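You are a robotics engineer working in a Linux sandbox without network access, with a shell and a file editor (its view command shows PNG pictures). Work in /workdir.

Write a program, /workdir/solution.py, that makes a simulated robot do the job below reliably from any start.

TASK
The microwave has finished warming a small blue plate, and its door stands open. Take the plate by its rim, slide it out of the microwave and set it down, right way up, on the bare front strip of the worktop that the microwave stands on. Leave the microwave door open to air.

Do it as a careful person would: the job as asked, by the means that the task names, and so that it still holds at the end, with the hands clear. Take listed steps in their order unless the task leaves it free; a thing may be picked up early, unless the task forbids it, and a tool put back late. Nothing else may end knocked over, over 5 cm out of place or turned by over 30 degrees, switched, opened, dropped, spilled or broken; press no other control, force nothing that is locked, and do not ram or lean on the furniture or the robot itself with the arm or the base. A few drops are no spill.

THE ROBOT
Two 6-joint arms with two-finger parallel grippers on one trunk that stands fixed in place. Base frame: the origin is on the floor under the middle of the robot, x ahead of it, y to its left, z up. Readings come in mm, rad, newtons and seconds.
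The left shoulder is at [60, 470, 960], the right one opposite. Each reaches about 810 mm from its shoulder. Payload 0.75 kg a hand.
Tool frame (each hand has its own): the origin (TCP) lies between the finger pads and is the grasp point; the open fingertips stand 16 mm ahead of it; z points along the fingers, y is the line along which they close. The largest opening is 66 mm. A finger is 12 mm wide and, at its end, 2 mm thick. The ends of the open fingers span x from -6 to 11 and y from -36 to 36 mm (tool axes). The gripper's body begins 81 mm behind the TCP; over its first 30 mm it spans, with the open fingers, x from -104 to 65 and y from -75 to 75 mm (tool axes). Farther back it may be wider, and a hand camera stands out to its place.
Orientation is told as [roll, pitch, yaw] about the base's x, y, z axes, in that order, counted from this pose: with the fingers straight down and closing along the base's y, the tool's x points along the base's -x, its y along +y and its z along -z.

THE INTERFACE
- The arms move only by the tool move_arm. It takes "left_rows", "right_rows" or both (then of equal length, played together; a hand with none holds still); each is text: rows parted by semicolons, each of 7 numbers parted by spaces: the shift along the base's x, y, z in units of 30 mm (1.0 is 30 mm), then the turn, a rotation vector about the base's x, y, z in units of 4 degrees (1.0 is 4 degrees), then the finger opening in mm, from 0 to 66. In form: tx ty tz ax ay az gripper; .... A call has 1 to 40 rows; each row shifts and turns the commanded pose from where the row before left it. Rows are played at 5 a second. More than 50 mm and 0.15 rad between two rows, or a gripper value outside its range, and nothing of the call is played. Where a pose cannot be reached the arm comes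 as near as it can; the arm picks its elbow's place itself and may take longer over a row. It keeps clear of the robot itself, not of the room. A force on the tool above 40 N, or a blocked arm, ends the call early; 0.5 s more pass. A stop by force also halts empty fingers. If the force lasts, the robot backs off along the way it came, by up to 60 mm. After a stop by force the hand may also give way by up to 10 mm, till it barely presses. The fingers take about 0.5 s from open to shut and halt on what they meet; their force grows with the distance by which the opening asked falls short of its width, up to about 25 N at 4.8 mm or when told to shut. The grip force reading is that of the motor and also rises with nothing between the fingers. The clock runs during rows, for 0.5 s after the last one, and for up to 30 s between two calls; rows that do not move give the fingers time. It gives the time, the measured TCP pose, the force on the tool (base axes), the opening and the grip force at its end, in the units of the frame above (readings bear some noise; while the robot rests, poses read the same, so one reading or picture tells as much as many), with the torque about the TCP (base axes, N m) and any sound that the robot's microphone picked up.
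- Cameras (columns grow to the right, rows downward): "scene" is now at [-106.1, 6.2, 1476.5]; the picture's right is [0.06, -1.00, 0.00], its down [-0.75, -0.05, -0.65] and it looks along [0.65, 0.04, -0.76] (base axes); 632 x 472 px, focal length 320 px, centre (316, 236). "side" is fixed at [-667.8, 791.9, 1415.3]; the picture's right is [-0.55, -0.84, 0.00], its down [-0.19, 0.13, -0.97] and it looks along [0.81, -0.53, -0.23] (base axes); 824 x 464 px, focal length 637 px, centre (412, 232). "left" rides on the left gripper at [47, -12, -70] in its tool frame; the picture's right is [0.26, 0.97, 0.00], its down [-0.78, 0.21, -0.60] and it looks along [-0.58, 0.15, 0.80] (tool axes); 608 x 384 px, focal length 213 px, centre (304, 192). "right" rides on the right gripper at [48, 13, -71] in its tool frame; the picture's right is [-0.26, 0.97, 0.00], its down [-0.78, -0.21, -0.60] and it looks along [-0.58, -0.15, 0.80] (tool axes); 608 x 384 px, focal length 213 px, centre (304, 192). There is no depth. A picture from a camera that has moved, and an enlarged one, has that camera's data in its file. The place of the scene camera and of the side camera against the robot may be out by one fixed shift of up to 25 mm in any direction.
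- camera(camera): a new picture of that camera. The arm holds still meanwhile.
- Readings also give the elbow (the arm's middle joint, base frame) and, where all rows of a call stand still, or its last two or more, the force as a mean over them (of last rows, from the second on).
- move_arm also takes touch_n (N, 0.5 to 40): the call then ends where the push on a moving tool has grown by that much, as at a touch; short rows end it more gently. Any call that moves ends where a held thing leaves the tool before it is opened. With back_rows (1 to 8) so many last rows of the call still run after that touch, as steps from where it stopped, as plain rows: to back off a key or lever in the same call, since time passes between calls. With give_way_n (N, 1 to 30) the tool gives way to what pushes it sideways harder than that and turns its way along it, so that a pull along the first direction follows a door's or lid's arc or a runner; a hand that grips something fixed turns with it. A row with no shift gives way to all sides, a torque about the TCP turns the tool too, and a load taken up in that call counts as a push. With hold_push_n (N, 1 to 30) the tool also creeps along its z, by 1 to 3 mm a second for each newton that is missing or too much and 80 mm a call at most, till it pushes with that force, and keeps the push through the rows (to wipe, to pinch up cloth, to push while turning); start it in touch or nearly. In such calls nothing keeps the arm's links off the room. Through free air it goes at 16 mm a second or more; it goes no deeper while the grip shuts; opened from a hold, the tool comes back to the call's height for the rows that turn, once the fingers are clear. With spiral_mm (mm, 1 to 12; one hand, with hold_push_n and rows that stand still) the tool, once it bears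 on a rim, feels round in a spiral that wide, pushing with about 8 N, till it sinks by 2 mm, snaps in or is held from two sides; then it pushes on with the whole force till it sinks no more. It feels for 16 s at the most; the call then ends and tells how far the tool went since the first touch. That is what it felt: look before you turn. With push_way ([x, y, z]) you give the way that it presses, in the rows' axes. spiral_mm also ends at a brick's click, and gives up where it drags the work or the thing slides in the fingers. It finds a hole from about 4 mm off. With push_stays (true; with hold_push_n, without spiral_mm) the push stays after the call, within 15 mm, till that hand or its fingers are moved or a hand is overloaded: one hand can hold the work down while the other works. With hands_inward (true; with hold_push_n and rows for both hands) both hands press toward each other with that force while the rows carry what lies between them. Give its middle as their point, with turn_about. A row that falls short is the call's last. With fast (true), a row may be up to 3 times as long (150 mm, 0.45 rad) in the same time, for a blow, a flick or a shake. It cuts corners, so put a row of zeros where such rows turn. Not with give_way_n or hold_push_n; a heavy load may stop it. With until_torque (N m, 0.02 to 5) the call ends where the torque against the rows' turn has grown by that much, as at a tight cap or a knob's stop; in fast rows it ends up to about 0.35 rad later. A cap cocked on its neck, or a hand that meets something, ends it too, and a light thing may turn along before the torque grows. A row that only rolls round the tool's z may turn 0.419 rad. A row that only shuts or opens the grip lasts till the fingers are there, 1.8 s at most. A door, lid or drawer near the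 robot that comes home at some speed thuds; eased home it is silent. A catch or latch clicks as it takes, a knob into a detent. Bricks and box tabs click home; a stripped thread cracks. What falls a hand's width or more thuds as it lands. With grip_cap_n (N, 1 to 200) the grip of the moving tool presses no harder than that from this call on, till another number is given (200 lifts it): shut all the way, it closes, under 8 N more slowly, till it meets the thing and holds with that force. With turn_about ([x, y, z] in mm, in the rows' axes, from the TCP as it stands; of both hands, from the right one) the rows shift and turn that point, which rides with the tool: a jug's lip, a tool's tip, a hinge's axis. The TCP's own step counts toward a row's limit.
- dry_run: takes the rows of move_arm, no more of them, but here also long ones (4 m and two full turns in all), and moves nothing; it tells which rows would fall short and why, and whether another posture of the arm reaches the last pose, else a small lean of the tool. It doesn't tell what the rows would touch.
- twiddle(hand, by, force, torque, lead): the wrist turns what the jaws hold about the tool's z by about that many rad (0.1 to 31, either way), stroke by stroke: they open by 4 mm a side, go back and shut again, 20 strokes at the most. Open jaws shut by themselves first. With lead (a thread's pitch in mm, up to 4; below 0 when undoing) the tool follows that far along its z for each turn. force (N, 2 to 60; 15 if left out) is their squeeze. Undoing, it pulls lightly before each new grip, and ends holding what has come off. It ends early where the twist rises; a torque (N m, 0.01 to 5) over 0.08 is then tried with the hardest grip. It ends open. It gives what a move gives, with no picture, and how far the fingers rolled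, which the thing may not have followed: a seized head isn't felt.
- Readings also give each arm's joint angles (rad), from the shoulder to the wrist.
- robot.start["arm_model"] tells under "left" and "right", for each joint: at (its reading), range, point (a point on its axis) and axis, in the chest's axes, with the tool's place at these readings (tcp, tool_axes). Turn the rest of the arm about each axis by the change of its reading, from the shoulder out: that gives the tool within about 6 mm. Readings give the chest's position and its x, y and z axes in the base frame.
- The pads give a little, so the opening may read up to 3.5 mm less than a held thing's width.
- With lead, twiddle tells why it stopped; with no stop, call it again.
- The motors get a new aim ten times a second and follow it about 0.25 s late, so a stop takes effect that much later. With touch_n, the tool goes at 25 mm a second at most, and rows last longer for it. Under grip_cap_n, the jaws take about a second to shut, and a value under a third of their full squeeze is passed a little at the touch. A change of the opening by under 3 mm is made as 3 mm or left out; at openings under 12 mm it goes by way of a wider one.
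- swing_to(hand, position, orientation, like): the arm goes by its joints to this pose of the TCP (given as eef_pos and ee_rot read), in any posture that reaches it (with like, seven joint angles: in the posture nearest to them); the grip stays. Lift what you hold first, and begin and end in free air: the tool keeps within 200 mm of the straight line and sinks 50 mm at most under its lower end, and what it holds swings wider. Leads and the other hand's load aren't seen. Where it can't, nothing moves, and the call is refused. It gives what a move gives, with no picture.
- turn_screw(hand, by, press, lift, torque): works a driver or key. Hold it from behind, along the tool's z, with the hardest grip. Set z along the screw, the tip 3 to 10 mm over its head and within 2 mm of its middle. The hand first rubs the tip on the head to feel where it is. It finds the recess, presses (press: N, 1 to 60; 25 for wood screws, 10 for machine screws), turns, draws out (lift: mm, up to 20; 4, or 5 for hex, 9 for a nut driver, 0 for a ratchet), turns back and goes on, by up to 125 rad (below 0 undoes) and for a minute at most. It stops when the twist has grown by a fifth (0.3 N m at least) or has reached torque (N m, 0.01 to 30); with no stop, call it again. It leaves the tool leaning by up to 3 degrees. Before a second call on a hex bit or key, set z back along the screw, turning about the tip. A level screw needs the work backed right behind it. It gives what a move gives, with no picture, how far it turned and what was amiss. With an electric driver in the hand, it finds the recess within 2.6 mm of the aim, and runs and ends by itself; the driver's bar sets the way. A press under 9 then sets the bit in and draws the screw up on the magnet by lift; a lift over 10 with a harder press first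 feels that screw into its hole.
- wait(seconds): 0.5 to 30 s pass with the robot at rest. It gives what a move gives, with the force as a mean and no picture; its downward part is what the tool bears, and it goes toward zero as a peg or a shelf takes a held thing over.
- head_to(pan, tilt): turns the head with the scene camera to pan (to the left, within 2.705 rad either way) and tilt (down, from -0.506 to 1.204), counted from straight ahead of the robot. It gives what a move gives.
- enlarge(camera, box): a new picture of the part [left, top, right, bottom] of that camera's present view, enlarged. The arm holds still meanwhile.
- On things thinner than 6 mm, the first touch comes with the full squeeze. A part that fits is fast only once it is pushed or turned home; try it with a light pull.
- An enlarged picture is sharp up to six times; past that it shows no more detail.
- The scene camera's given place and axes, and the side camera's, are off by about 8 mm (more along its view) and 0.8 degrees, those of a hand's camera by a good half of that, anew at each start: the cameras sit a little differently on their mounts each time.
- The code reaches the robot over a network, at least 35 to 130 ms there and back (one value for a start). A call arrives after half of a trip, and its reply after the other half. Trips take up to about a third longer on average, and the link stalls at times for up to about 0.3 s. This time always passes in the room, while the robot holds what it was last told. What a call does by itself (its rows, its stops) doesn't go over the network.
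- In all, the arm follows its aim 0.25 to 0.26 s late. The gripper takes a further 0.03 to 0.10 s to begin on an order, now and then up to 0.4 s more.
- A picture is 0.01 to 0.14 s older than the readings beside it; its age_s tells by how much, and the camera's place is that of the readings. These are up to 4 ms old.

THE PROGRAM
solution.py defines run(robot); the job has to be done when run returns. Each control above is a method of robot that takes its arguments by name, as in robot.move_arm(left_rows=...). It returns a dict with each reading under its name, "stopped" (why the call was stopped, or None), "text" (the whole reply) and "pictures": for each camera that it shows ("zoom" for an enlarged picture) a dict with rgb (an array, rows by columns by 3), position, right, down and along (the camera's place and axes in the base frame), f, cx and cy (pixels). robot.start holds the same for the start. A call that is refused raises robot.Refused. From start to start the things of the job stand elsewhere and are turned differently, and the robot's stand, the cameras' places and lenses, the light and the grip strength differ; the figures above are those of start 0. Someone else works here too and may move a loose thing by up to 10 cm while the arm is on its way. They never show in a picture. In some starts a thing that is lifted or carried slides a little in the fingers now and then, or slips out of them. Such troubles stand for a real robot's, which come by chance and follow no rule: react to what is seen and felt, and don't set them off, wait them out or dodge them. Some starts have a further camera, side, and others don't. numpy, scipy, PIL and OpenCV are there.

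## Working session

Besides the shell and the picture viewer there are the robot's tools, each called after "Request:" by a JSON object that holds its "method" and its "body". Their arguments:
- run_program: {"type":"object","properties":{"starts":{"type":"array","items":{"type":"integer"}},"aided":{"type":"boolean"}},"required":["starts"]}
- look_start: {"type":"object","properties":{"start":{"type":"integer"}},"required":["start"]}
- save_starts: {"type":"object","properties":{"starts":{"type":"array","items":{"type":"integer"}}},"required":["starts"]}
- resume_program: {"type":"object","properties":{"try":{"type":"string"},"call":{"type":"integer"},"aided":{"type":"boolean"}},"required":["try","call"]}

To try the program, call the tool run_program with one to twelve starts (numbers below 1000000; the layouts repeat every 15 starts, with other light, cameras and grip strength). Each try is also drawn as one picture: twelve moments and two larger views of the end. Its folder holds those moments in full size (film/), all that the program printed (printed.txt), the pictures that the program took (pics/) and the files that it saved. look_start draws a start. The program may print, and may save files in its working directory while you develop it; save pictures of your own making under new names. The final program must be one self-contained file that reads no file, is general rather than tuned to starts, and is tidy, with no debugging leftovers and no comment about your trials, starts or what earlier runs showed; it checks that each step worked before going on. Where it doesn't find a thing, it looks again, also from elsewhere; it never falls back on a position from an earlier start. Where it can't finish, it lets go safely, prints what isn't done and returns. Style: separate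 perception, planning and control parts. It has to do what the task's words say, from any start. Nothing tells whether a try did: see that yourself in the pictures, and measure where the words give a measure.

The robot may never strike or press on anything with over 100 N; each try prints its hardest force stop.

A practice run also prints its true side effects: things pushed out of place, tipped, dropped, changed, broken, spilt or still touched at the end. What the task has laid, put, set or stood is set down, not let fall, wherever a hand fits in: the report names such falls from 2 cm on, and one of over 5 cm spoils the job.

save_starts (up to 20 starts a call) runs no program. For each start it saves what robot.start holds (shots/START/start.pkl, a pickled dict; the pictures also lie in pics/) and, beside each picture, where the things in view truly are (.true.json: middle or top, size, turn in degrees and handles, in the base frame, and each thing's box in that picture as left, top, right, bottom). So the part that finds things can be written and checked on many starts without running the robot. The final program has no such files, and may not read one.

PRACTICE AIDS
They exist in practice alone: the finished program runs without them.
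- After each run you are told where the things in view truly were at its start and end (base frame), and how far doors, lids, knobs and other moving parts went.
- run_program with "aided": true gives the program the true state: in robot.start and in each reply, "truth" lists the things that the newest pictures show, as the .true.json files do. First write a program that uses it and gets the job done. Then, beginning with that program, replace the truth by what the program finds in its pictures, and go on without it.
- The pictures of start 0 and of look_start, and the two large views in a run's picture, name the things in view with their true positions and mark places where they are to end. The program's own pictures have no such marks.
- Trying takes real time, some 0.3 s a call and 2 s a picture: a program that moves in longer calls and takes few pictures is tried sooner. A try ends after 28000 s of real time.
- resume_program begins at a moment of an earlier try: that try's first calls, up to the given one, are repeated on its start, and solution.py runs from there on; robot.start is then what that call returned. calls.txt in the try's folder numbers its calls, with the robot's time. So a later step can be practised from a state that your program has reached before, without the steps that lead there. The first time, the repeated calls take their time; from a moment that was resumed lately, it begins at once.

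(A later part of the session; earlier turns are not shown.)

```bash
cd /workdir && cat src/d_ctrl.py
```

```text
# -------------------------------------------------------------------------------------- control

SHUT = 1.2              # the fingers read less than this with nothing between them
CLEAR_HEIGHT = 140.0    # a hand this far over the worktop passes above the plate


class Arm:
    """Moves the left arm to poses as its readings tell them."""

    # Friction holds a joint until its aim leads it by this much.
    DEAD_BAND = np.radians([0.12, 0.95, 0.0, 0.4, 0.0, 0.0, 0.0])

    def __init__(self, robot):
        self.robot, self.reading = robot, robot.start
        self.kinematics = Kinematics(robot.start)
        self.asked_opening = min(self.opening, 66)
        self.lead = np.zeros(7)

    @property
    def pose(self):
        axes = Rotation.from_euler("xyz", self.reading["left_ee_rot"]).as_matrix() @ np.diag([-1, 1, -1])
        return frame(self.reading["left_eef_pos"], axes)

    @property
    def joints(self):
        return self.kinematics.solve(self.pose, np.array(self.reading["left_joint angles"]))

    @property
    def opening(self):
        return self.reading["left_opening"]

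    @staticmethod
    def row(start, end, opening):
        shift, rotation = difference(start, end)
        return " ".join(f"{value:.4f}" for value in (*shift / 30, *rotation / 4, opening))

    def reaches(self, poses):
        """Whether the arm gets through these poses at ease and without meeting the robot itself."""
        if not all(self.kinematics.at_ease(pose) for pose in poses):
            return False
        rows = [self.row(start, end, self.asked_opening) for start, end in zip([self.pose, *poses], poses)]
        return "fall short" not in self.robot.dry_run(left_rows=";".join(rows))["text"]

    def follow(self, poses, openings=None, **options):
        """One row for each pose, with the aim of each joint set ahead by its dead band."""
        openings = np.broadcast_to(self.asked_opening if openings is None else openings, len(poses))
        joints, rows = self.joints, []

        def aim(pose):
            return self.kinematics.pose(joints + self.lead) @ inv(self.kinematics.pose(joints)) @ pose

        last = aim(self.pose)
        for pose, opening in zip(poses, openings):
            before, joints = joints, self.kinematics.solve(pose, joints)
            self.lead = np.clip(self.lead + 10 * (joints - before), -self.DEAD_BAND, self.DEAD_BAND)
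            for target in between(last, aim(pose), 45, 8):
                rows.append(self.row(last, target, opening))
                last = target
        self.asked_opening = openings[-1]
        for first in range(0, len(rows), 40):
            self.accept(self.robot.move_arm(left_rows=";".join(rows[first:first + 40]), **options))

    def accept(self, reading):
        self.reading = reading
        if reading["stopped"]:
            self.lead = np.zeros(7)
            raise Setback(f"the arm was stopped: {reading['stopped']}")

    def go(self, target, step=20.0, within=2.0, opening=None):
        """Straight to the target, step mm a row, and again while the soft joints leave it short."""
        for _ in range(4):
            self.follow(between(self.pose, target, step, step / 4), opening)
            if near(self.pose, target, within, within / 2):
                return
            if not near(self.pose, target, 30, 8):
                break
        if not near(self.pose, target, within + 5, within / 2 + 2):
            raise Setback("the arm did not get to its aim")

    def bend(self, joints, opening=None):
        start = self.joints
        count = int(abs(joints - start).max() / 0.09) + 1
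        self.follow([self.kinematics.pose(q) for q in np.linspace(start, joints, count + 1)[1:]], opening)

    def swing(self, target, like):
        """By the joints, for a way on which the wrist bends over to its other side."""
        angles = Rotation.from_matrix(target[:3, :3] @ np.diag([-1, 1, -1])).as_euler("xyz")
        before = self.joints
        self.accept(self.robot.swing_to(hand="left", position=target[:3, 3].tolist(),
                                        orientation=angles.tolist(), like=like.tolist()))
        self.lead = np.sign(self.joints - before) * self.DEAD_BAND
        if not near(self.pose, target, 30, 8):
            raise Setback("the arm did not get to its aim")

    def grip(self, *openings):
        self.follow([self.pose] * len(openings), openings)


class Job:
    """Runs the steps. Poses are in the oven frame."""

    RAISED = np.array([-0.15, -0.55, 0.0, 1.28, 0.0, 1.92, 1.57])
    HAND_SPREAD = (25, 25, 18, 3, 3)    # how far the hand may be from its reading (mm, degrees)

    def __init__(self, robot):
        self.robot, self.arm = robot, Arm(robot)
        self.oven = self.planner = self.plate = self.hold = self.fingers = None
        self.scene_to_oven = self.overview = None
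        self.misreading = (np.zeros(3), np.zeros(3))

    # Where the hand is: its reading, less the error that the cameras last showed.

    def as_read(self, hand):
        return moved(self.oven @ hand, *self.misreading)

    def hand(self):
        return inv(self.oven) @ moved(self.arm.pose, *np.negative(self.misreading))

    def hand_is_at(self, hand):
        self.misreading = difference(self.oven @ hand, self.arm.pose)

    def in_reach(self, *hands):
        return self.arm.reaches([self.as_read(hand) for hand in hands])

    def go(self, hand, **how):
        self.arm.go(self.as_read(hand), **how)

    def holds_plate(self):
        return self.hold is not None and self.arm.opening > SHUT

    # Looking.

    def close_view(self, point, radius):
        reply = self.robot.enlarge(camera="scene", box=self.overview.box_round(np.array(point), radius))
        return View(reply["pictures"]["zoom"], self.scene_to_oven)

    def hand_view(self):
        """The hand camera's view. The fingers in it tell how the camera sits on its mount."""
        picture = self.robot.camera(camera="left")["pictures"]["left"]
        to_tool = inv(self.arm.pose)
        fingers = find_fingers(View(picture, to_tool), self.arm.opening)
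        if fingers is not None:
            self.fingers = fingers
        if self.fingers is not None:
            to_tool = inv(self.fingers) @ to_tool
        return View(picture, self.hand() @ to_tool)

    def locate_oven(self):
        """Finds the microwave and the worktop before it in the head camera's present view."""
        picture = self.robot.camera(camera="scene")["pictures"]["scene"]
        self.overview, self.scene_to_oven = View(picture), np.eye(4)
        ahead = frame((self.overview.pose @ frame((0, 0, 950)))[:3, 3])
        oven = find_oven(self.overview, ahead, (120, 180, 50, 0.5, 0.5, 5), 7)
        if oven is not None:
            view = self.close_view((oven @ frame((0, -60, 150)))[:3, 3], 340)
            oven = find_oven(view, oven, (20, 20, 20, 1, 1, 2), 8)
        if oven is None:
            return False
        self.overview, self.scene_to_oven = View(picture, inv(oven)), inv(oven)
        strip = self.close_view((-150, -50, 0), 340)
        edge = find_worktop_edge(strip)
        if edge is None:
            return False
        self.oven = level(oven[:3, 3], heading(oven[:3, 0]))
        shoulder = (inv(self.oven) @ frame(self.arm.kinematics.shoulder))[:3, 3]
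        self.planner = Planner(self.in_reach, shoulder, edge, find_clutter(strip, edge))
        return True

    def looks_for_plate(self):
        """Yields what each look finds: close ones of the head camera, wider ones, the hand camera's."""
        places = resting_places(*(TURNTABLE_MIDDLE[:2] if self.plate is None else self.plate[:2, 3]))
        for radius in (180, 280):
            for guess, spread in places:
                yield find_plate(self.close_view(guess[:3, 3], radius), guess, spread)
        view = self.hand_view()
        for guess, spread in places:
            yield find_plate(view, guess, np.maximum(spread, self.HAND_SPREAD))

    def locate_plate(self):
        seen = next((plate for plate in self.looks_for_plate() if plate is not None), None)
        if seen is not None:
            self.plate = seen
        return seen is not None

    def locate_hand(self):
        """Ties the hand to the plate by the hand camera."""
        seen = find_plate(self.hand_view(), self.plate, self.HAND_SPREAD)
        if seen is not None:
            self.hand_is_at(self.plate @ inv(seen) @ self.hand())
        return seen is not None

    def locate_held_plate(self):
        """Finds how the plate now sits in the fingers."""
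        if not self.holds_plate():
            raise Setback("the plate left the fingers")
        self.plate = self.hand() @ inv(self.hold)
        seen = find_plate(self.close_view(self.plate[:3, 3], 140), self.plate, (10, 8, 8, 3, 5))
        if seen is not None:
            self.plate, self.hold = seen, inv(seen) @ self.hand()
        return seen is not None

    def survey(self):
        """Turns the head until microwave, worktop and plate are found."""
        for pan, dip in ((0.5, 0.65), (0.75, 0.6), (0.25, 0.7), (0.55, 0.45), (0.0, 0.6), (1.0, 0.7)):
            self.robot.head_to(pan=pan, tilt=dip)
            if self.locate_oven() and self.locate_plate():
                return
        raise Setback("the open microwave with the plate was not found")

    def search_plate(self):
        """While the plate is not found, the hand gets out of the way and looks from other places."""
        if self.locate_plate():
            return
        for lookout in self.planner.lookouts(self.plate):
            self.lift_hand(CLEAR_HEIGHT)
            self.go(lookout, within=15)
            if self.locate_plate():
                return
        raise Setback("the plate was not found")

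    # Acting.

    def free_hand(self):
        """Lifts the hand above the door, which it may straddle or touch. If it catches, the lift is
        tried aslant. The hand leans and draws in as far as wrist and elbow need."""
        for slant in ((0, 0), (-40, 0), (0, -30), (30, 0), (0, 30), (-30, -30)):
            start = self.arm.pose
            outward = (start[:3, 3] - self.arm.kinematics.shoulder) * (1, 1, 0)
            reach, rise = norm(outward), max(1255 - start[2, 3], 35)
            shift = (*slant, rise) - outward / reach * max(reach - 400, 0)
            lean = np.cross(outward / reach, (0, 0, 8 + 0.15 * rise))
            try:
                return self.arm.follow(between(start, moved(start, shift, lean), rise / 9, 4))
            except Setback as setback:
                print(f"Setback: {setback}")
        raise Setback("the hand is caught and could not be raised")

    def raise_arm(self):
        """Up and out of the head camera's way; it turns sideways only once it is high."""
        self.free_hand()
        upright = self.RAISED.copy()
        upright[[0, 6]] = self.arm.joints[[0, 6]]
        self.arm.bend(upright)
        self.arm.bend(self.RAISED, 40)

    def lift_hand(self, height, opening=None):
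        hand = self.hand()
        self.go(moved(hand, (0, 0, max(height - hand[2, 3], 0))), within=15, opening=opening)

    def come_down(self):
        high, low = (self.as_read(pose) for pose in self.planner.way_down(self.plate))
        joints = self.arm.kinematics.solve(low, WRIST_UP)
        self.arm.bend(np.r_[joints[0], self.RAISED[1:]])
        self.arm.go(high, step=25, within=20)
        self.arm.swing(low, joints)

    def approach(self):
        """Comes up to the rim, until a new look shows the plate still where the hand aimed."""
        self.locate_hand()
        grasp = self.planner.grasp(self.plate)
        back, up = (75, 30) if self.fingers is None else (55, 25)
        for _ in range(8):
            self.go(grasp_pose(self.plate, grasp, back, up), step=15, opening=grasp.opening)
            before = self.plate
            if not self.locate_plate():
                raise Setback("the plate was lost from sight")
            if not near(before, self.plate, 5, 3):
                grasp = self.planner.grasp(self.plate)
            if not self.locate_hand() or self.fingers is None:
                back, up = (55, 25) if back != 55 else (45, 45)
            elif near(self.hand(), grasp_pose(self.plate, grasp, 42, 8), 7, 3):
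                return grasp
            else:
                back, up = 42, 8
        raise Setback("the hand could not be lined up with the rim")

    def pick(self):
        grasp = self.approach()
        target = grasp_pose(self.plate, grasp)
        self.go(grasp_pose(self.plate, grasp, 18, 3), step=8, within=2.5, opening=grasp.opening)
        self.go(target, step=6, within=2.0)
        misreading = self.misreading
        if self.locate_hand() and not near(self.hand(), target, 9, 4):
            self.misreading = misreading
            raise Setback("the plate moved away from the fingers")
        self.arm.grip(*np.arange(grasp.opening - 6, 12, -6), 0, 0, 0)
        if not SHUT < self.arm.opening < 12:
            raise Setback("the fingers missed the rim")
        self.plate, self.hold = self.hand() @ inv(HOLD), HOLD

    def carry(self, way):
        hands = [self.arm.pose]
        for plate in way:
            hands += between(hands[-1], self.as_read(plate @ self.hold), 20, 3)
        self.arm.follow(hands[1:])
        return self.locate_held_plate()

    def touch_down(self, gap, doubt):
        """Lowers the hand by gap, give or take doubt, the last part in small steps until something
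        holds it back. Gives by how much it then lags."""
        lowest, lag = self.arm.pose[2, 3] - gap - doubt, 0.0
        if gap > doubt + 10:
            self.arm.go(moved(self.arm.pose, (0, 0, doubt + 7 - gap)), step=6, within=4)
        while lag < 3 and self.arm.pose[2, 3] - lag > lowest:
            before = self.arm.pose
            self.arm.follow([moved(before, (0, 0, -3))])
            lag = max(0.0, lag + self.arm.pose[2, 3] - before[2, 3] + 2.4)
        return lag

    def set_down(self, doubt):
        """The hand eases off before it opens, to leave the lower finger room."""
        lying = frame((*self.plate[:2, 3], self.hand()[2, 3] - self.hold[2, 3]))
        lag = self.touch_down(gap_under(lying), doubt)
        self.arm.follow([moved(self.arm.pose, (0, 0, lag + 3))])
        self.hold = None
        self.arm.grip(15, 15, 15)

    def bring_out(self, most_slide):
        """Each leg is planned for how the plate then sits in the fingers. If it has slid by the
        front of the turntable, it is set down there to be taken anew."""
        spot = self.planner.place(self.plate, self.hold)
        self.carry(self.planner.way_out(self.plate, spot, self.hold)[:1])
        inside = list(filter(on_turntable, self.planner.way_out(self.plate, spot, self.hold)))
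        if inside and self.slide() < most_slide:
            self.carry(inside)
        if inside and self.slide() >= most_slide:
            self.set_down(doubt=TURNTABLE_LIP)
            raise Setback("the plate slid in the fingers")
        spot = self.planner.place(spot, self.hold)
        seen = self.carry(self.planner.way_out(self.plate, spot, self.hold))
        self.set_down(doubt=0 if seen else 15)

    def slide(self):
        return norm(self.hold[:2, 3]) - norm(HOLD[:2, 3])

    def drag_off_sill(self):
        """The near rim of a leaning plate lies on the worktop, where no finger gets under it."""
        hand, shift = self.planner.drag(self.plate)
        above = moved(hand, (0, 0, 70))
        self.lift_hand(above[2, 3], opening=0)
        self.go(above, within=4)
        if self.touch_down(70, doubt=18) < 3:
            raise Setback("the fingertips did not feel the plate")
        start = self.arm.pose
        self.arm.follow(between(start, moved(start, shift), 5, 1), hold_push_n=6, push_way=[0, 0, -1])
        self.arm.go(moved(self.arm.pose, (0, 0, 45)), step=6, within=15)

    def draw_off(self):
        """Takes the empty hand away from the plate, if it is there."""
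        if self.hold is not None:
            self.plate, self.hold = self.hand() @ inv(self.hold), None
        if SHUT < self.arm.opening < 14:
            self.arm.grip(15, 15, 15)
        offset = self.hand()[:3, 3] - self.plate[:3, 3]
        if norm(offset[:2]) < PLATE_RADIUS + 20 and offset[2] < 50:
            off, up = self.planner.retreat(self.hand())
            self.go(off, step=8, within=12, opening=np.clip(self.arm.opening, 0, 66))
            self.go(up, within=15)

    def plate_is_placed(self):
        lies_flat = abs(self.plate[2, 3] - PLATE_HEIGHT) < 6 and tilt(self.plate) < 4
        return lies_flat and self.planner.on_strip(self.plate)

    def attempt(self, most_slide):
        """Does what comes next in the state found. Tells whether the plate was seen in its place."""
        if self.holds_plate():
            self.locate_held_plate()
        else:
            self.draw_off()
            self.search_plate()
            if self.plate_is_placed():
                return True
            if leans_on_sill(self.plate):
                self.drag_off_sill()
                return False
            self.pick()
        self.bring_out(most_slide)
        return False

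    def do(self):
        self.raise_arm()
        self.survey()
        self.come_down()
        for count in range(12):
            try:
                if self.attempt(most_slide=7 + 2 * count):
                    return
            except (Setback, self.robot.Refused) as setback:
                print(f"Setback: {setback}")
        raise Setback("too many attempts failed")

    def leave(self):
        """Ends with the hand empty and clear."""
        if self.holds_plate():
            self.locate_held_plate()
            self.set_down(doubt=20)
        if self.plate is not None:
            self.draw_off()
            self.lift_hand(CLEAR_HEIGHT)


def run(robot):
    job = Job(robot)
    for step, aim in ((job.do, "setting the plate on the worktop"), (job.leave, "taking the hand clear")):
        try:
            step()
            print(f"Done: {aim}.")
        except (Setback, robot.Refused) as reason:
            print(f"NOT done: {aim} ({reason}).")
```

```bash
cd /workdir && ls; ls runs | tail -30; ls runs/030_start202; cat runs/030_start202/printed.txt; cat wrap.py xdrop.py mk.sh ed.py
```

```text
cal.py
cal2.py
data.py
dev.py
e1.py
e2.py
ed.py
final_candidate.py
lib0.py
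lib1.py
mk.sh
mont.py
pics
rel.py
replay.py
rimfit0.py
runs
shots
show.py
solution.py
src
src_bak21
src_bak23
start0
stress.py
summ.py
t.py
t1.py
t2.py
t3.py
util.py
wrap.py
x13.py
xblind.py
xdiag.py
xdrop.py
xslip.py
023_start106
023_start107
023_start108
023_start109
023_start110
023_start111
024_start101
025_start101
026_start101
027_start101
027_start112
027_start124
027_start127
027_start131
028_start101
028_start112
028_start39
029_start101
030_start200
030_start201
030_start202
030_start203
030_start204
030_start205
030_start206
030_start207
030_start208
030_start209
030_start210
030_start214
calls.txt
film
film.png
pics
printed.txt
solution.py
Setback: no bare spot of the worktop is in reach
Setback: the arm was stopped: stopped in row 11 (left hand): the held thing left the tool; the commanded pose is now the measured one
Done: setting the plate on the worktop.
Done: taking the hand clear.


# ---- development wrapper
import pickle as _pk, traceback as _tb, time as _time
np.set_printoptions(precision=1,suppress=True,linewidth=200)
_LOG=[];_TXT=[];_JOB=[]
def _say(*a): _TXT.append(' '.join(str(x) for x in a))
def _ypr(H): return np.r_[H[:3,3],heading(H[:3,2]),-np.degrees(np.arcsin(H[2,2])),np.degrees(np.arcsin(H[2,0]))]
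def _pl(P): return np.r_[P[:3,3],np.degrees(P[:2,2])]
class _W:
    def __init__(s,r):
        s.r=r;s.start=r.start;s.Refused=r.Refused;_LOG.append(('start',r.start));s.O=None;s.tr(r.start)
    def tr(s,r):
        for t in r.get('truth',[]):
            if t['name']=='left worktop': s.O=np.array([t['top'][0]+80,t['top'][1]+988,900.])
        for t in r.get('truth',[]):
            if t['name']=='side plate' and s.O is not None: return 'TRUE %s %s'%(np.array(t['centre'])+[0,0,12]-s.O,t.get('tilt'))
        return ''
    def __getattr__(s,n):
        def f(**k):
            r=getattr(s.r,n)(**k);_LOG.append((n,r))
            if 'left_eef_pos' in r:
                H=frame(r['left_eef_pos'],Rotation.from_euler('xyz',r['left_ee_rot']).as_matrix()@np.diag([-1,1,-1]))
                j=_JOB[0] if _JOB else None
                if j and j.planner: H=inv(j.oven)@moved(H,*np.negative(j.misreading))
                extra=[l for l in r['text'].split('\n') if not l.startswith(('left_','right_','chest','head','clock','left joints allow','truth'))]
                _say(len(_LOG)-1,n[:4],k.get('left_rows','').count(';')+1,_ypr(H),'F',np.round(r['left_ft_force']).astype(int),'g',r['left_opening'],round(r['left_finger_force']),'q',np.round(r['left_joint angles'][4:6],2).tolist(),r['stopped'] or '',' '.join(extra)[:200],s.tr(r))
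            elif n=='dry_run': _say(len(_LOG)-1,'dry',r['text'][:110])
            else: s.t=s.tr(r)
            return r
        return f
_fit=Outline.fit;_find=Outline.find;_FITS=[]
def _fit1(s,*a):
    r=_fit(s,*a);_FITS.append(r);return r
def _fit2(s,view,guess,spread,*a,**k):
    _FITS.clear();out=_find(s,view,guess,spread,*a,**k)
    r=max(_FITS,key=lambda fit: fit[2].sum() - 0.6 * fit[1].sum())
    _fit2.q='q %.2f/%.2f'%(r[2].sum()/max(1,r[1].sum()),r[2].mean());_LOG[-1][1].setdefault('fits',[]).append((view.pose,guess,np.array(spread,float),r[0],view.project(apply(r[0],s.points)),r[1],r[2]));return out
Outline.fit=_fit1;Outline.find=_fit2
def _hook(cls,n,after):
    o=getattr(cls,n)
    def f(s,*a,**k):
        if after is None: _say('>>',n)
        try: r=o(s,*a,**k)
        except Setback as e: _say('!!',n,e);raise
        if after: _say('  ',len(_LOG)-1,n,*after(s,r))
        return r
    setattr(cls,n,f)
_hook(Job,'__init__',lambda s,r:[_JOB.insert(0,s)])
_hook(Job,'survey',lambda s,r:[s.oven[:3,3],round(s.planner.edge),len(s.planner.clutter),s.planner.clutter[abs(s.planner.clutter[:,1]+10)<150][::20].tolist()])
_hook(Job,'locate_plate',lambda s,r:[r and _pl(s.plate),_fit2.q,s.robot.t])
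_hook(Job,'locate_held_plate',lambda s,r:[r,_pl(s.plate),_fit2.q,'hold',_ypr(s.hold),s.robot.t])
_hook(Job,'locate_hand',lambda s,r:[r,_ypr(s.hand()),_fit2.q,'mis',np.r_[s.misreading],'fing',None if s.fingers is None else s.fingers[:3,3],s.robot.t])
_hook(Planner,'grasp',lambda s,r:[np.array(r)])
_hook(Planner,'place',lambda s,r:[r[:3,3],round(heading(r[:3,0]))])
for _n in ('set_down','drag_off_sill'): _hook(Job,_n,None)
_run=run
def run(robot):
    t=_time.process_time()
    try: _run(_W(robot))
    except Exception: _say(_tb.format_exc());print(_tb.format_exc()[-300:])
    finally:
        _say('cpu',round(_time.process_time()-t,1));_pk.dump(_LOG,open('log.pkl','wb'));open('trace.txt','w').write('\n'.join(_TXT)+'\n')
_do=Job.do
def do(self):
    self.raise_arm();self.survey();self.come_down()
    for x in (45,-5,-65):
        self.pick()
        spot=self.planner.place(self.plate,self.hold)
        if self.plate[0,3]>x: way=[w for w in self.planner.way_out(self.plate,spot,self.hold) if w[0,3]>x]
        else: way=self.planner.way_out(moved(spot,(x-spot[0,3],0,0)),spot,self.hold)[::-1]
        self.carry(way)
        self.arm.grip(30,30,30,30,30,30);self.hold=None
        _say('>> DROPPED',x)
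        if x>30: self.draw_off();self.locate_plate();continue
        for count in range(3):
            try:
                if self.attempt(7): break
            except Setback as e: print(e)
        else: return
Job.do=do
#!/bin/sh
cd /workdir; cat src/*.py "$@" > solution.py; python3 -c "import solution"
def sub(p,*pairs):
    s=open(p).read()
    for a,b in pairs:
        if isinstance(a,tuple):
            i=s.index(a[0]);j=s.index(a[1],i) if a[1] else len(s);s=s[:i]+b+s[j:]
        else:
            assert a in s,a; s=s.replace(a,b)
    open(p,'w').write(s)
```

```bash
cd /workdir && cat src/b_perc.py
```

```text
# ----------------------------------------------------------------------------------- perception

LIGHT, BLUE = 0, 1


class View:
    """A picture as two maps, lightness and blueness, with its camera's pose in a chosen frame."""

    def __init__(self, picture, from_base=np.eye(4)):
        axes = np.array([picture[name] for name in ("right", "down", "along")], float).T
        self.pose = from_base @ frame(picture["position"], axes)
        self.f = picture["f"]
        self.centre = np.array([picture["cx"], picture["cy"]]) - 0.5
        self.rgb = cv2.GaussianBlur(np.asarray(picture["rgb"], np.float32), (0, 0), 0.8)
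        self.size = np.array(self.rgb.shape[1::-1])
        self.maps = np.stack([np.log(self.rgb.mean(2) + 40), (self.rgb[..., 2] - self.rgb[..., 0]) / 140])

    def project(self, points):
        local = (points - self.pose[:3, 3]) @ self.pose[:3, :3]
        return self.centre + self.f * local[..., :2] / np.maximum(local[..., 2:], 1.0)

    def at_height(self, pixels, height):
        rays = np.c_[(pixels - self.centre) / self.f, np.ones(len(pixels))] @ self.pose[:3, :3].T
        return self.pose[:3, 3] + rays * (height - self.pose[2, 3]) / rays[:, 2:]

    def contains(self, pixels):
        return ((pixels >= 2) & (pixels <= self.size - 3)).all(-1)

    def index(self, pixels):
        whole = np.clip(pixels + 0.5, 0, self.size - 1).astype(int)
        return whole[..., 1], whole[..., 0]

    def lit(self, pixels):
        """Which pixels of a row of bright ones are not hidden by the black robot."""
        values = self.rgb[..., 2][self.index(pixels)]
        return values > np.clip(0.7 * np.median(values, axis=-1, keepdims=True), 60, 100)

    def edges(self, kinds, pixels, normals, reach):
        """Along each normal, where the map falls most steeply, and by how much."""
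        steps = np.arange(-reach - 1, reach + 1.01, 0.125)
        scan = pixels[:, None] + steps[:, None] * normals[:, None]
        layer = np.broadcast_to(kinds[:, None], scan.shape[:2])
        values = ndimage.map_coordinates(self.maps, [layer, scan[..., 1], scan[..., 0]],
                                         order=1, mode="nearest")
        fall = ndimage.gaussian_filter1d(values[:, :-16] - values[:, 16:], 3, axis=1)
        return scan[np.arange(len(scan)), fall.argmax(1) + 8], fall.max(1)

    def box_round(self, point, radius):
        """A box to enlarge: of the picture's shape, inside it, and radius mm to either side."""
        depth = max((point - self.pose[:3, 3]) @ self.pose[:3, 2], 1.0)
        half = self.size * np.clip(radius * self.f / depth / self.size[0], 1 / 11, 1 / 2)
        middle = np.clip(self.project(point), half, self.size - half)
        return [int(value) for value in np.r_[middle - half, middle + half]]


class Outline:
    """Edge points of a thing. Seen in a picture, the map is higher on the left of each curve."""

    def __init__(self, *curves):
        self.kinds = np.concatenate([np.full(len(points), kind) for kind, points in curves])
        self.points = np.concatenate([points for _, points in curves])
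        self.tangents = np.concatenate([np.gradient(points, axis=0) for _, points in curves])

    def seen(self, view, pose, every=1):
        """The points in the picture, and their normals toward the lower side."""
        points = self.points[::every]
        pixels = view.project(apply(pose, points))
        along = view.project(apply(pose, points + 0.01 * self.tangents[::every])) - pixels
        return pixels, along[..., ::-1] * [-1, 1] / (norm(along, axis=-1, keepdims=True) + 1e-9)

    def search(self, view, guess, spread, widest):
        """Narrows down a cloud of poses by the contrast across the outline; yields each round's best."""
        random = np.random.default_rng(0)
        cloud = random.normal(size=(8000, 6))
        every = len(self.points) // 40
        kinds = self.kinds[::every]
        for band in np.geomspace(widest, 2, 12):
            offsets = cloud * spread
            pixels, normals = self.seen(view, moved(guess, offsets[:, :3], offsets[:, 3:]), every)
            high, low = pixels - band * normals, pixels + band * normals
            contrast = view.maps[(kinds, *view.index(high))] - view.maps[(kinds, *view.index(low))]
            inside = view.contains(pixels)
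            score = (np.clip(contrast, -0.1, 0.3) * inside * view.lit(high)).sum(1)
            score = score / np.maximum(inside.sum(1), len(kinds) / 2) - 0.001 * (cloud ** 2).sum(1)
            best = cloud[np.argsort(-score)[:50]]
            yield moved(guess, *np.split(best[0] * spread, 2))
            a, b, c = best[(len(best) * random.random((3, 800)) ** 2).astype(int)]
            jitter = random.normal(size=a.shape) * np.minimum(band / spread, 0.15)
            cloud = np.r_[best, a + (b - c) * random.random((len(a), 1)) ** 2 + jitter]

    def fit(self, view, pose, guess, spread):
        """Draws the outline onto the edges. Gives the pose, the points in sight, those on an edge."""
        for reach in (12, 8, 5, 3, 2.5):
            pixels, normals = self.seen(view, pose)
            edges, fall = view.edges(self.kinds, pixels, normals, reach)
            in_sight = view.contains(pixels) & view.lit(pixels - 4 * normals)
            usable = in_sight & (fall > 0.025)

            def miss(trial):
                return ((view.project(apply(trial, self.points)) - edges) * normals).sum(-1)

            for scale in np.linspace(reach / 2, reach / 5, 5):
                error = miss(pose)
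                slope = (miss(moved(pose, *np.hsplit(0.01 * np.eye(6), 2))) - error).T / 0.01
                weight = usable / (1 + (error / scale) ** 2) / (2 * scale)
                drift = np.concatenate(difference(guess, pose))
                step = np.linalg.lstsq(np.r_[slope * weight[:, None], np.diag(1 / spread)],
                                       -np.r_[error * weight, drift / spread], rcond=None)[0]
                pose = moved(pose, step[:3], step[3:])
        return pose, in_sight, usable & (abs(miss(pose)) < 1.3)

    def find(self, view, guess, spread, widest, least):
        """The thing's pose, or None unless the share least of its outline is found.

        spread tells how far it may lie from the guess (three mm, three degrees), widest how far
        to either side of an edge (pixels) the contrast holds.
        """
        spread = np.array(spread, float)
        candidates = [guess, *self.search(view, guess, spread, widest)]
        pose, in_sight, found = max((self.fit(view, pose, guess, spread) for pose in candidates),
                                    key=lambda fit: fit[2].sum() - 0.6 * fit[1].sum())
        return pose if found.mean() > max(0.75 * in_sight.mean(), least) else None


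def find_oven(view, guess, spread, widest):
    """The microwave, by the white frame of its opening, its black panel and its turntable."""
    lip = TURNTABLE_MIDDLE + ring(TURNTABLE_RADIUS, TURNTABLE_LIP, 60)[38::-1]
    outline = Outline((LIGHT, np.linspace((2.8, 160, 26.6), (2.8, -150, 26.6), 50)),
                      (LIGHT, np.linspace((-26, -184.3, 70), (-26, -184.3, 270), 40)),
                      (LIGHT, np.linspace((-26, -294.8, 270), (-26, -294.8, 120), 12)),
                      (LIGHT, np.linspace((-26, -195, 290.4), (-26, -285, 290.4), 15)),
                      (BLUE, np.linspace((2.8, 150, 270.7), (2.8, -140, 270.7), 35)),
                      (BLUE, np.linspace((2.8, 173, 90), (2.8, 173, 250), 20)),
                      (LIGHT, np.linspace((2.8, 188, 250), (2.8, 188, 60), 25)),
                      (LIGHT, lip))
    return outline.find(view, guess, spread, widest, least=0.65)


def find_plate(view, guess, spread):
    """The plate, by its rim, which is bluer than all round it."""
    camera = (inv(guess) @ view.pose)[:3, 3]
    circle = ring(PLATE_RADIUS, count=1440)
    share = np.cumsum(norm(circle - camera, axis=1) ** -1.5)
    rim = circle[np.searchsorted(share, np.linspace(0, share[-1], 200, endpoint=False))]
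    rim[:, 2] -= PLATE_EDGE * np.clip((rim @ camera - PLATE_RADIUS ** 2) / norm(camera) / 20 + 0.5, 0, 1)
    widest = np.clip(15 * view.f / norm(camera), 6, 20)
    return Outline((BLUE, rim)).find(view, guess, (*spread, 0.01), widest, least=0.3)


def find_fingers(view, opening):
    """The fingers, in a view given in the tool frame. They need a light ground behind them."""
    back, tip, inner = (np.linspace((12.1, 13.3, -8), (7.6, 3.85, 14), 16),
                        np.linspace((5.5, 0, 16), (-0.8, 0, 16), 8),
                        np.linspace((-2.8, 0.25, 14), (-17.1, 4.4, -24), 24))
    outline = Outline(*[(LIGHT, ((edge + [0, opening / 2, 0]) * [1, side, 1])[::-side])
                        for side in (-1, 1) for edge in (back, tip, inner)])
    return outline.find(view, np.eye(4), (8, 6, 10, 0.4, 0.4, 0.4), 10, least=0.9)


def find_worktop_edge(view):
    """The oven frame's x of the worktop's front, from where the slab ends over the wood below."""
    front = Outline((BLUE, np.linspace((-250, 100, -WORKTOP_THICKNESS), (-250, -150, -WORKTOP_THICKNESS))))
    pixels, normals = front.seen(view, np.eye(4))
    edges, fall = view.edges(front.kinds, pixels, normals, 90)
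    x = view.at_height(edges, -WORKTOP_THICKNESS)[:, 0]
    agreed = (abs(x - np.median(x)) < 6) & (fall > 0.08)
    return float(np.median(x)) if agreed.mean() > 0.5 else None


def find_clutter(view, edge):
    """Spots (x, y) of the worktop's front strip where a sharp outline shows that a thing lies."""
    spots = np.mgrid[edge + 15:-30:3, -300:200:3, 0:1].reshape(3, -1).T
    pixels = view.project(spots)
    smooth = ndimage.gaussian_filter(view.maps, (0, 1, 1))
    contrast = ndimage.morphological_gradient(smooth, size=(1, 5, 5)).max(0)
    return spots[(contrast[view.index(pixels)] > 0.3) | ~view.contains(pixels), :2]
```

```bash
cd /workdir && for d in runs/*; do if [ -f $d/printed.txt ]; then n=$(grep -E -c "left the tool|slid|left the fingers" $d/printed.txt); if [ "$n" != "0" ]; then echo "$d: $(grep -E "left the tool|slid|left the fingers" $d/printed.txt | cut -c1-75 | tr '\n' '|')"; fi; fi; done; ls runs | wc -l; ls runs | cut -c1-3 | uniq -c | tr '\n' ' '
```

```text
runs/002_start0: [{'name': 'side plate', 'centre': [718.0, 475.0, 964.0], 'size': [180.0, 18|
runs/015_start11: Setback: the arm was stopped: stopped in row 1 (left hand): the held thing |
runs/021_start73: Setback: the plate slid in the fingers|
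runs/027_start131: Setback: the plate slid in the fingers|
runs/028_start101: NOT done: setting the plate on the worktop (the arm was stopped: stopped in|
runs/030_start202: Setback: the arm was stopped: stopped in row 11 (left hand): the held thing|
runs/030_start208: Setback: the plate slid in the fingers|
101
      1 002       1 003       4 004       1 005       1 006       1 007       1 008       1 009       1 010       7 011       3 012       1 013       6 014      10 015       5 016       1 018       6 019       2 020      10 021       2 022      12 023       1 024       1 025       1 026       5 027       3 028       1 029      12 030 
```

```bash
cd /workdir && for d in runs/02[1-9]*; do if [ -f $d/trace.txt ]; then echo "== $d"; grep -E " place | grasp |locate_held" $d/trace.txt | cut -c1-190 | tail -7; fi; done | tail -120
```

```text
   30 locate_held_plate True [ 82.4 -10.3 106.   -6.4  -0.6] q 0.99/0.73 hold [-75.5  -3.6   2.3   1.   20.4  -2.5] TRUE [ 81. -11. 106.] 7
   32 locate_held_plate True [-120.3   -7.    55.    -0.7   -0.1] q 1.00/0.74 hold [-69.1  -4.7   0.2   1.   20.2  -2.6] TRUE [-115.   -7.   53.] 1
== runs/021_start39
   13 grasp [17.1 26.  40. ]
   28 place [-112.7   20.    24. ] 19
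   30 locate_held_plate True [158.7  28.4  89.9   0.5   0.9] q 0.85/0.58 hold [-77.2  -6.5  -2.3   0.3  19.5  -0.7] TRUE [157.  27.  89.] 1
   32 locate_held_plate True [83.6 28.2 98.7 -5.5 -2.8] q 0.99/0.82 hold [-74.2 -10.4  -1.8   0.1  18.9  -0.1] TRUE [85. 28. 98.] 6
   34 locate_held_plate True [-119.8   17.6   60.    -1.    -0.3] q 1.00/0.83 hold [-67.3  -9.4  -3.3  -0.   18.7   0.4] TRUE [-114.   17.   58.] 1
== runs/021_start40
   13 grasp [ 6. 28. 50.]
   18 grasp [ 3.6 28.  50. ]
   27 place [-112.7   10.    24. ] 4
   29 locate_held_plate True [179.3   6.  106.6  -5.4  -1. ] q 0.99/0.79 hold [-78.6   1.8  -6.2  -0.3  25.3   0.5] TRUE [178.   5. 106.] 6
   31 locate_held_plate True [ 80.9   3.9 107.   -7.5  -0.5] q 0.99/0.79 hold [-77.9   4.8  -7.1  -0.1  25.6   0.2] TRUE [ 81.   3. 107.] 8
   33 locate_held_plate True [-119.4    7.5   53.7   -1.3    0.6] q 1.00/0.74 hold [-72.9  10.7  -7.7  -0.1  25.6   0. ] TRUE [-115.    7.   53.] 2
== runs/021_start43
   13 grasp [ 9.7 30.  60. ]
   24 place [-112.7   20.    24. ] 13
   26 locate_held_plate True [195.   34.3 103.7   3.    0.1] q 0.98/0.64 hold [-85.8  -5.6  -0.7  -0.3  16.8   0.9] TRUE [190.  32. 104.] 3
   28 locate_held_plate True [ 92.6  32.9 104.1  -6.3  -1.9] q 0.99/0.78 hold [-82.9  -8.9   0.1  -0.3  16.3   1. ] TRUE [ 92.  31. 105.] 7
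   30 locate_held_plate True [-119.2   22.3   55.1   -1.1   -1.1] q 1.00/0.81 hold [-77.9 -10.4  -2.2  -0.4  16.4   1.4] TRUE [-114.   22.   53.] 2
== runs/021_start54
   13 grasp [14.3 26.  40. ]
   16 grasp [10.3 28.  50. ]
   25 place [-112.7  -30.    24. ] 10
   27 locate_held_plate True [183.4 -23.6  86.7   2.2  -1.6] q 0.90/0.58 hold [-80.7  -6.   -0.3  -0.6  18.4   1.6] TRUE [179. -25.  88.] 3
   29 locate_held_plate True [ 81.5 -22.5 103.9  -6.4  -2.3] q 1.00/0.83 hold [-77.5  -9.8  -0.6  -0.8  18.    2.7] TRUE [ 81. -23. 104.] 7
   31 locate_held_plate True [-122.4  -30.6   55.5   -0.8   -0.5] q 1.00/0.79 hold [-70.9  -7.1  -1.4  -0.9  17.9   3.1] TRUE [-119.  -31.   55.] 1
== runs/021_start57
   13 grasp [ 3.2 28.  50. ]
   26 place [-112.7  -10.    24. ] 4
   28 locate_held_plate True [179.8  -4.5  92.4   0.7  -1.8] q 0.99/0.67 hold [-79.1  -1.5  -0.5  -0.8  19.4   2.1] TRUE [178.  -4.  92.] 2
   30 locate_held_plate True [ 80.   -3.  103.2  -6.5  -2. ] q 0.99/0.80 hold [-77.1  -6.6   1.2  -0.9  18.8   2.8] TRUE [ 81.  -3. 103.] 7
   32 locate_held_plate True [-117.3   -8.3   52.5   -1.2   -1.5] q 1.00/0.81 hold [-72.2  -5.7  -0.3  -1.3  18.9   3.9] TRUE [-112.   -8.   51.] 2
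== runs/021_start73
   28 locate_held_plate True [193.4  30.6 104.7   0.9  -1.2] q 0.96/0.67 hold [-81.5  -2.4  -1.1  -0.4  19.3   1.2] TRUE [188.  28. 106.] 1
   30 locate_held_plate True [106.   31.  102.   -4.4   0.1] q 1.00/0.81 hold [-92.5  -4.2   3.7  -0.3  16.2   0.4] TRUE [105.  29. 102.] 5
   44 grasp [ 8. 26. 40.]
   55 place [-112.7   20.    24. ] 10
   57 locate_held_plate True [110.8  34.3 101.6 -12.6  -2.5] q 0.99/0.79 hold [-77.8  -4.6   0.4  -0.3  27.4   1. ] TRUE [110.  33. 102.] 13
   59 locate_held_plate True [103.2  32.4  90.1   1.4   1. ] q 0.99/0.69 hold [-81.8  -3.   -0.8  -0.   19.1   0.1] TRUE [100.  30.  91.] 2
   61 locate_held_plate True [-118.4   22.1   48.8    1.4   -0.6] q 1.00/0.80 hold [-77.7  -2.4  -1.3  -0.1  16.6   0.3] TRUE [-114.   22.   47.] 1
== runs/022_start42
   48 grasp [ 1.8 26.  40. ]
   51 grasp [ 1.8 28.  50. ]
   68 place [-112.7  -10.    24. ] 1
   70 locate_held_plate True [179.6  -3.5  88.6   2.   -2.7] q 1.00/0.67 hold [-80.5  -0.9  -0.7  -1.   18.3   2.8] TRUE [179.  -3.  88.] 3
   72 locate_held_plate True [ 91.7   3.2 100.4  -6.5  -1.2] q 1.00/0.79 hold [-80.6  -7.5   1.1  -1.1  18.    3.5] TRUE [ 92.   3. 100.] 7
   74 locate_held_plate True [-117.7   -8.5   51.6   -1.1   -1.7] q 1.00/0.80 hold [-75.1  -9.7  -0.9  -1.5  17.9   4.6] TRUE [-112.   -8.   49.] 2
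== runs/022_start51
   48 grasp [ 7.1 28.  50. ]
   53 grasp [ 6.1 26.  40. ]
   67 place [-112.7  -10.    24. ] 7
   69 locate_held_plate True [168.8 -13.2  84.6   1.9   1.1] q 0.98/0.62 hold [-78.5  -1.9   2.    0.2  17.8  -0.6] TRUE [167. -14.  84.] 2
   71 locate_held_plate True [84.2 -9.9 99.5 -6.2 -0.9] q 1.00/0.82 hold [-76.4  -5.2   4.9   0.2  17.   -0.6] TRUE [ 84. -11.  99.] 7
   73 locate_held_plate True [-120.9   -9.6   56.7   -1.2    0.2] q 1.00/0.77 hold [-71.9  -5.5   3.3   0.3  16.9  -0.9] TRUE [-116.  -10.   55.] 1
   88 grasp [ 2.2 26.  40. ]
== runs/027_start101
   14 grasp [ 5. 28. 50.]
   27 place [-112.7    5.    24. ] 20
   29 locate_held_plate True [182.4   7.9  88.4   1.9  -1.1] q 0.93/0.60 hold [-81.4   1.8   2.3  -0.4  18.2   1.1] TRUE [177.   6.  90.] 2
   31 locate_held_plate True [ 83.8   5.9 103.   -6.9  -1.3] q 1.00/0.78 hold [-79.3   3.1   2.4  -0.3  18.    0.8] TRUE [ 83.   5. 103.] 7
   32 place [-112.7    5.    24. ] 20
   34 locate_held_plate True [-115.6    4.4   54.4   -1.4    0. ] q 0.95/0.76 hold [-76.3   4.8  -1.3  -0.1  18.1   0.2] TRUE [-111.    4.   53.] 1
== runs/027_start112
   14 grasp [14.6 28.  50. ]
   30 place [-112.7  -70.    24. ] 24
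   32 locate_held_plate True [171.6  17.3  92.6   0.    0.2] q 0.93/0.66 hold [-78.4  -2.8  -0.3   0.   20.4  -0.1] TRUE [169.  16.  93.] 0
   34 locate_held_plate True [ 90.6  -7.2 102.3  -6.8  -2.5] q 1.00/0.83 hold [-76.9  -3.3   0.1   0.1  20.3  -0.4] TRUE [ 91.  -8. 102.] 7
   35 place [-112.7  -55.    24. ] 24
   37 locate_held_plate True [-118.5  -56.7   53.4   -1.1   -0.5] q 0.99/0.84 hold [-71.3  -2.2  -1.    0.3  20.   -0.9] TRUE [-114.  -56.   52.] 1
== runs/027_start124
   14 grasp [13.5 30.  60. ]
   27 place [-112.7    5.    24. ] 24
   29 locate_held_plate True [193.2  41.4 107.4   2.8  -2.6] q 0.95/0.67 hold [-80.1  -2.7  -3.3  -1.   17.7   3. ] TRUE [190.  40. 107.] 3
   31 locate_held_plate True [ 98.6  35.5 104.5  -5.5  -2.8] q 0.99/0.83 hold [-83.4  -8.4  -0.8  -1.1  16.4   3.5] TRUE [ 99.  35. 104.] 6
   32 place [-112.7    5.    24. ] 24
   34 locate_held_plate True [-121.7    5.9   53.3   -0.7   -0.9] q 1.00/0.83 hold [-76.7  -8.9  -1.8  -1.2  16.    3.9] TRUE [-116.    7.   51.] 1
== runs/027_start127
   14 grasp [16.1 28.  50. ]
   31 place [-112.7  -55.    24. ] 24
   33 locate_held_plate True [168.9  18.3  95.1   0.5   2.2] q 0.94/0.68 hold [-79.1  -2.9  -0.5   0.6  18.4  -1.8] TRUE [167.  16.  95.] 2
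   35 locate_held_plate True [ 84.3  -4.7 101.8  -6.4  -2.6] q 1.00/0.84 hold [-77.3  -2.7   0.9   0.7  18.2  -2. ] TRUE [ 85.  -5. 102.] 7
   37 place [-112.7  -55.    24. ] 24
   39 locate_held_plate True [-118.6  -58.6   54.3   -1.2    0.3] q 1.00/0.84 hold [-71.4   1.1  -0.1   0.8  17.6  -2.4] TRUE [-114.  -58.   53.] 1
== runs/027_start131
   32 locate_held_plate True [109.7   8.2  94.1  -3.9  -0.5] q 0.99/0.78 hold [-93.9   1.7   5.5  -0.1  15.8  -0. ] TRUE [110.   8.  94.] 4
   45 grasp [ 5.4 26.  40. ]
   58 place [-112.7    5.    24. ] 20
   60 locate_held_plate True [118.    8.8  93.2  -6.   -3.5] q 1.00/0.74 hold [-79.1   1.9  -0.1  -0.8  21.3   2.7] TRUE [117.   8.  93.] 7
   62 locate_held_plate True [ 90.9   7.  100.1  -6.6  -1.1] q 1.00/0.73 hold [-78.8   2.1  -0.7  -0.8  21.1   2.6] TRUE [ 91.   6. 100.] 7
   63 place [-112.7    5.    24. ] 20
   65 locate_held_plate True [-111.2    6.7   51.5    1.     1.3] q 0.98/0.77 hold [-79.1   2.9  -4.5  -0.3  18.    1.2] TRUE [-107.    6.   50.] 1
== runs/028_start101
   13 grasp [ 5. 28. 50.]
   26 place [-112.7    5.    24. ] 20
== runs/028_start112
   29 locate_held_plate True [ 54.7 -15.1  84.2  -3.4  -0.8] q 1.00/0.83 hold [-84.8  -3.2   3.7   0.2  16.4  -0.7] TRUE [ 55. -16.  84.] 3
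   36 grasp [11.8 26.  40. ]
   51 place [-112.7  -70.    24. ] 24
   53 locate_held_plate True [ -1.1 -35.2  93.6  -9.9  -5.2] q 0.98/0.79 hold [-76.2   3.3  -0.5  -0.5  23.4   1.6] TRUE [  0. -35.  94.] 11
   79 grasp [25.5 26.  40. ]
   93 place [-112.7  -70.    24. ] 24
   95 locate_held_plate True [-71.9 -71.   79.7  -7.8  -0.4] q 0.99/0.84 hold [-75.9  -0.3  -3.3   1.2  26.6  -2.7] TRUE [-67. -70.  79.] 8
== runs/028_start39
   85 locate_held_plate True [-65.4   7.5  72.7   0.5  -0.4] q 0.99/0.83 hold [-78.8  -2.5  -3.6  -0.1  18.7   0.4] TRUE [-60.   8.  70.] 1
   92 grasp [16.2 26.  40. ]
   97 grasp [17. 26. 40.]
   109 place [-112.7    5.    24. ] 16
   111 locate_held_plate True [-91.2   5.2  54.5   0.3  -2.6] q 0.98/0.81 hold [-76.7  -2.7  -5.5  -1.   20.    2.9] TRUE [-85.   6.  51.] 3
   112 place [-112.7    5.    24. ] 16
   114 locate_held_plate True [-110.4    7.3   43.    -1.    -0.4] q 1.00/0.80 hold [-77.9  -3.6  -4.8  -1.1  20.4   3.1] TRUE [-105.    8.   41.] 1
== runs/029_start101
   26 place [-112.7    5.    24. ] 20
   28 locate_held_plate True [48.8  2.6 93.2 -6.6 -2.7] q 1.00/0.80 hold [-77.9   3.5   1.3  -0.2  19.4   0.7] TRUE [49.  2. 93.] 7
   29 locate_held_plate True [47.1  3.  93.3 -6.6 -2.7] q 1.00/0.80 hold [-76.4   2.8   1.1  -0.2  19.4   0.7] TRUE [48.  2. 93.] 7
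   30 place [-112.7  -10.    24. ] 16
   32 locate_held_plate True [ 47.6   4.3 101.1  -7.   -1.7] q 1.00/0.80 hold [-77.9   3.1   1.7  -0.2  19.4   0.7] TRUE [ 49.   3. 101.] 7
   33 place [-112.7  -10.    24. ] 16
   35 locate_held_plate True [-114.7  -10.2   51.2   -1.3    0.5] q 0.98/0.78 hold [-75.4   4.4  -0.6  -0.   19.4   0.3] TRUE [-111.  -10.   50.] 1
```

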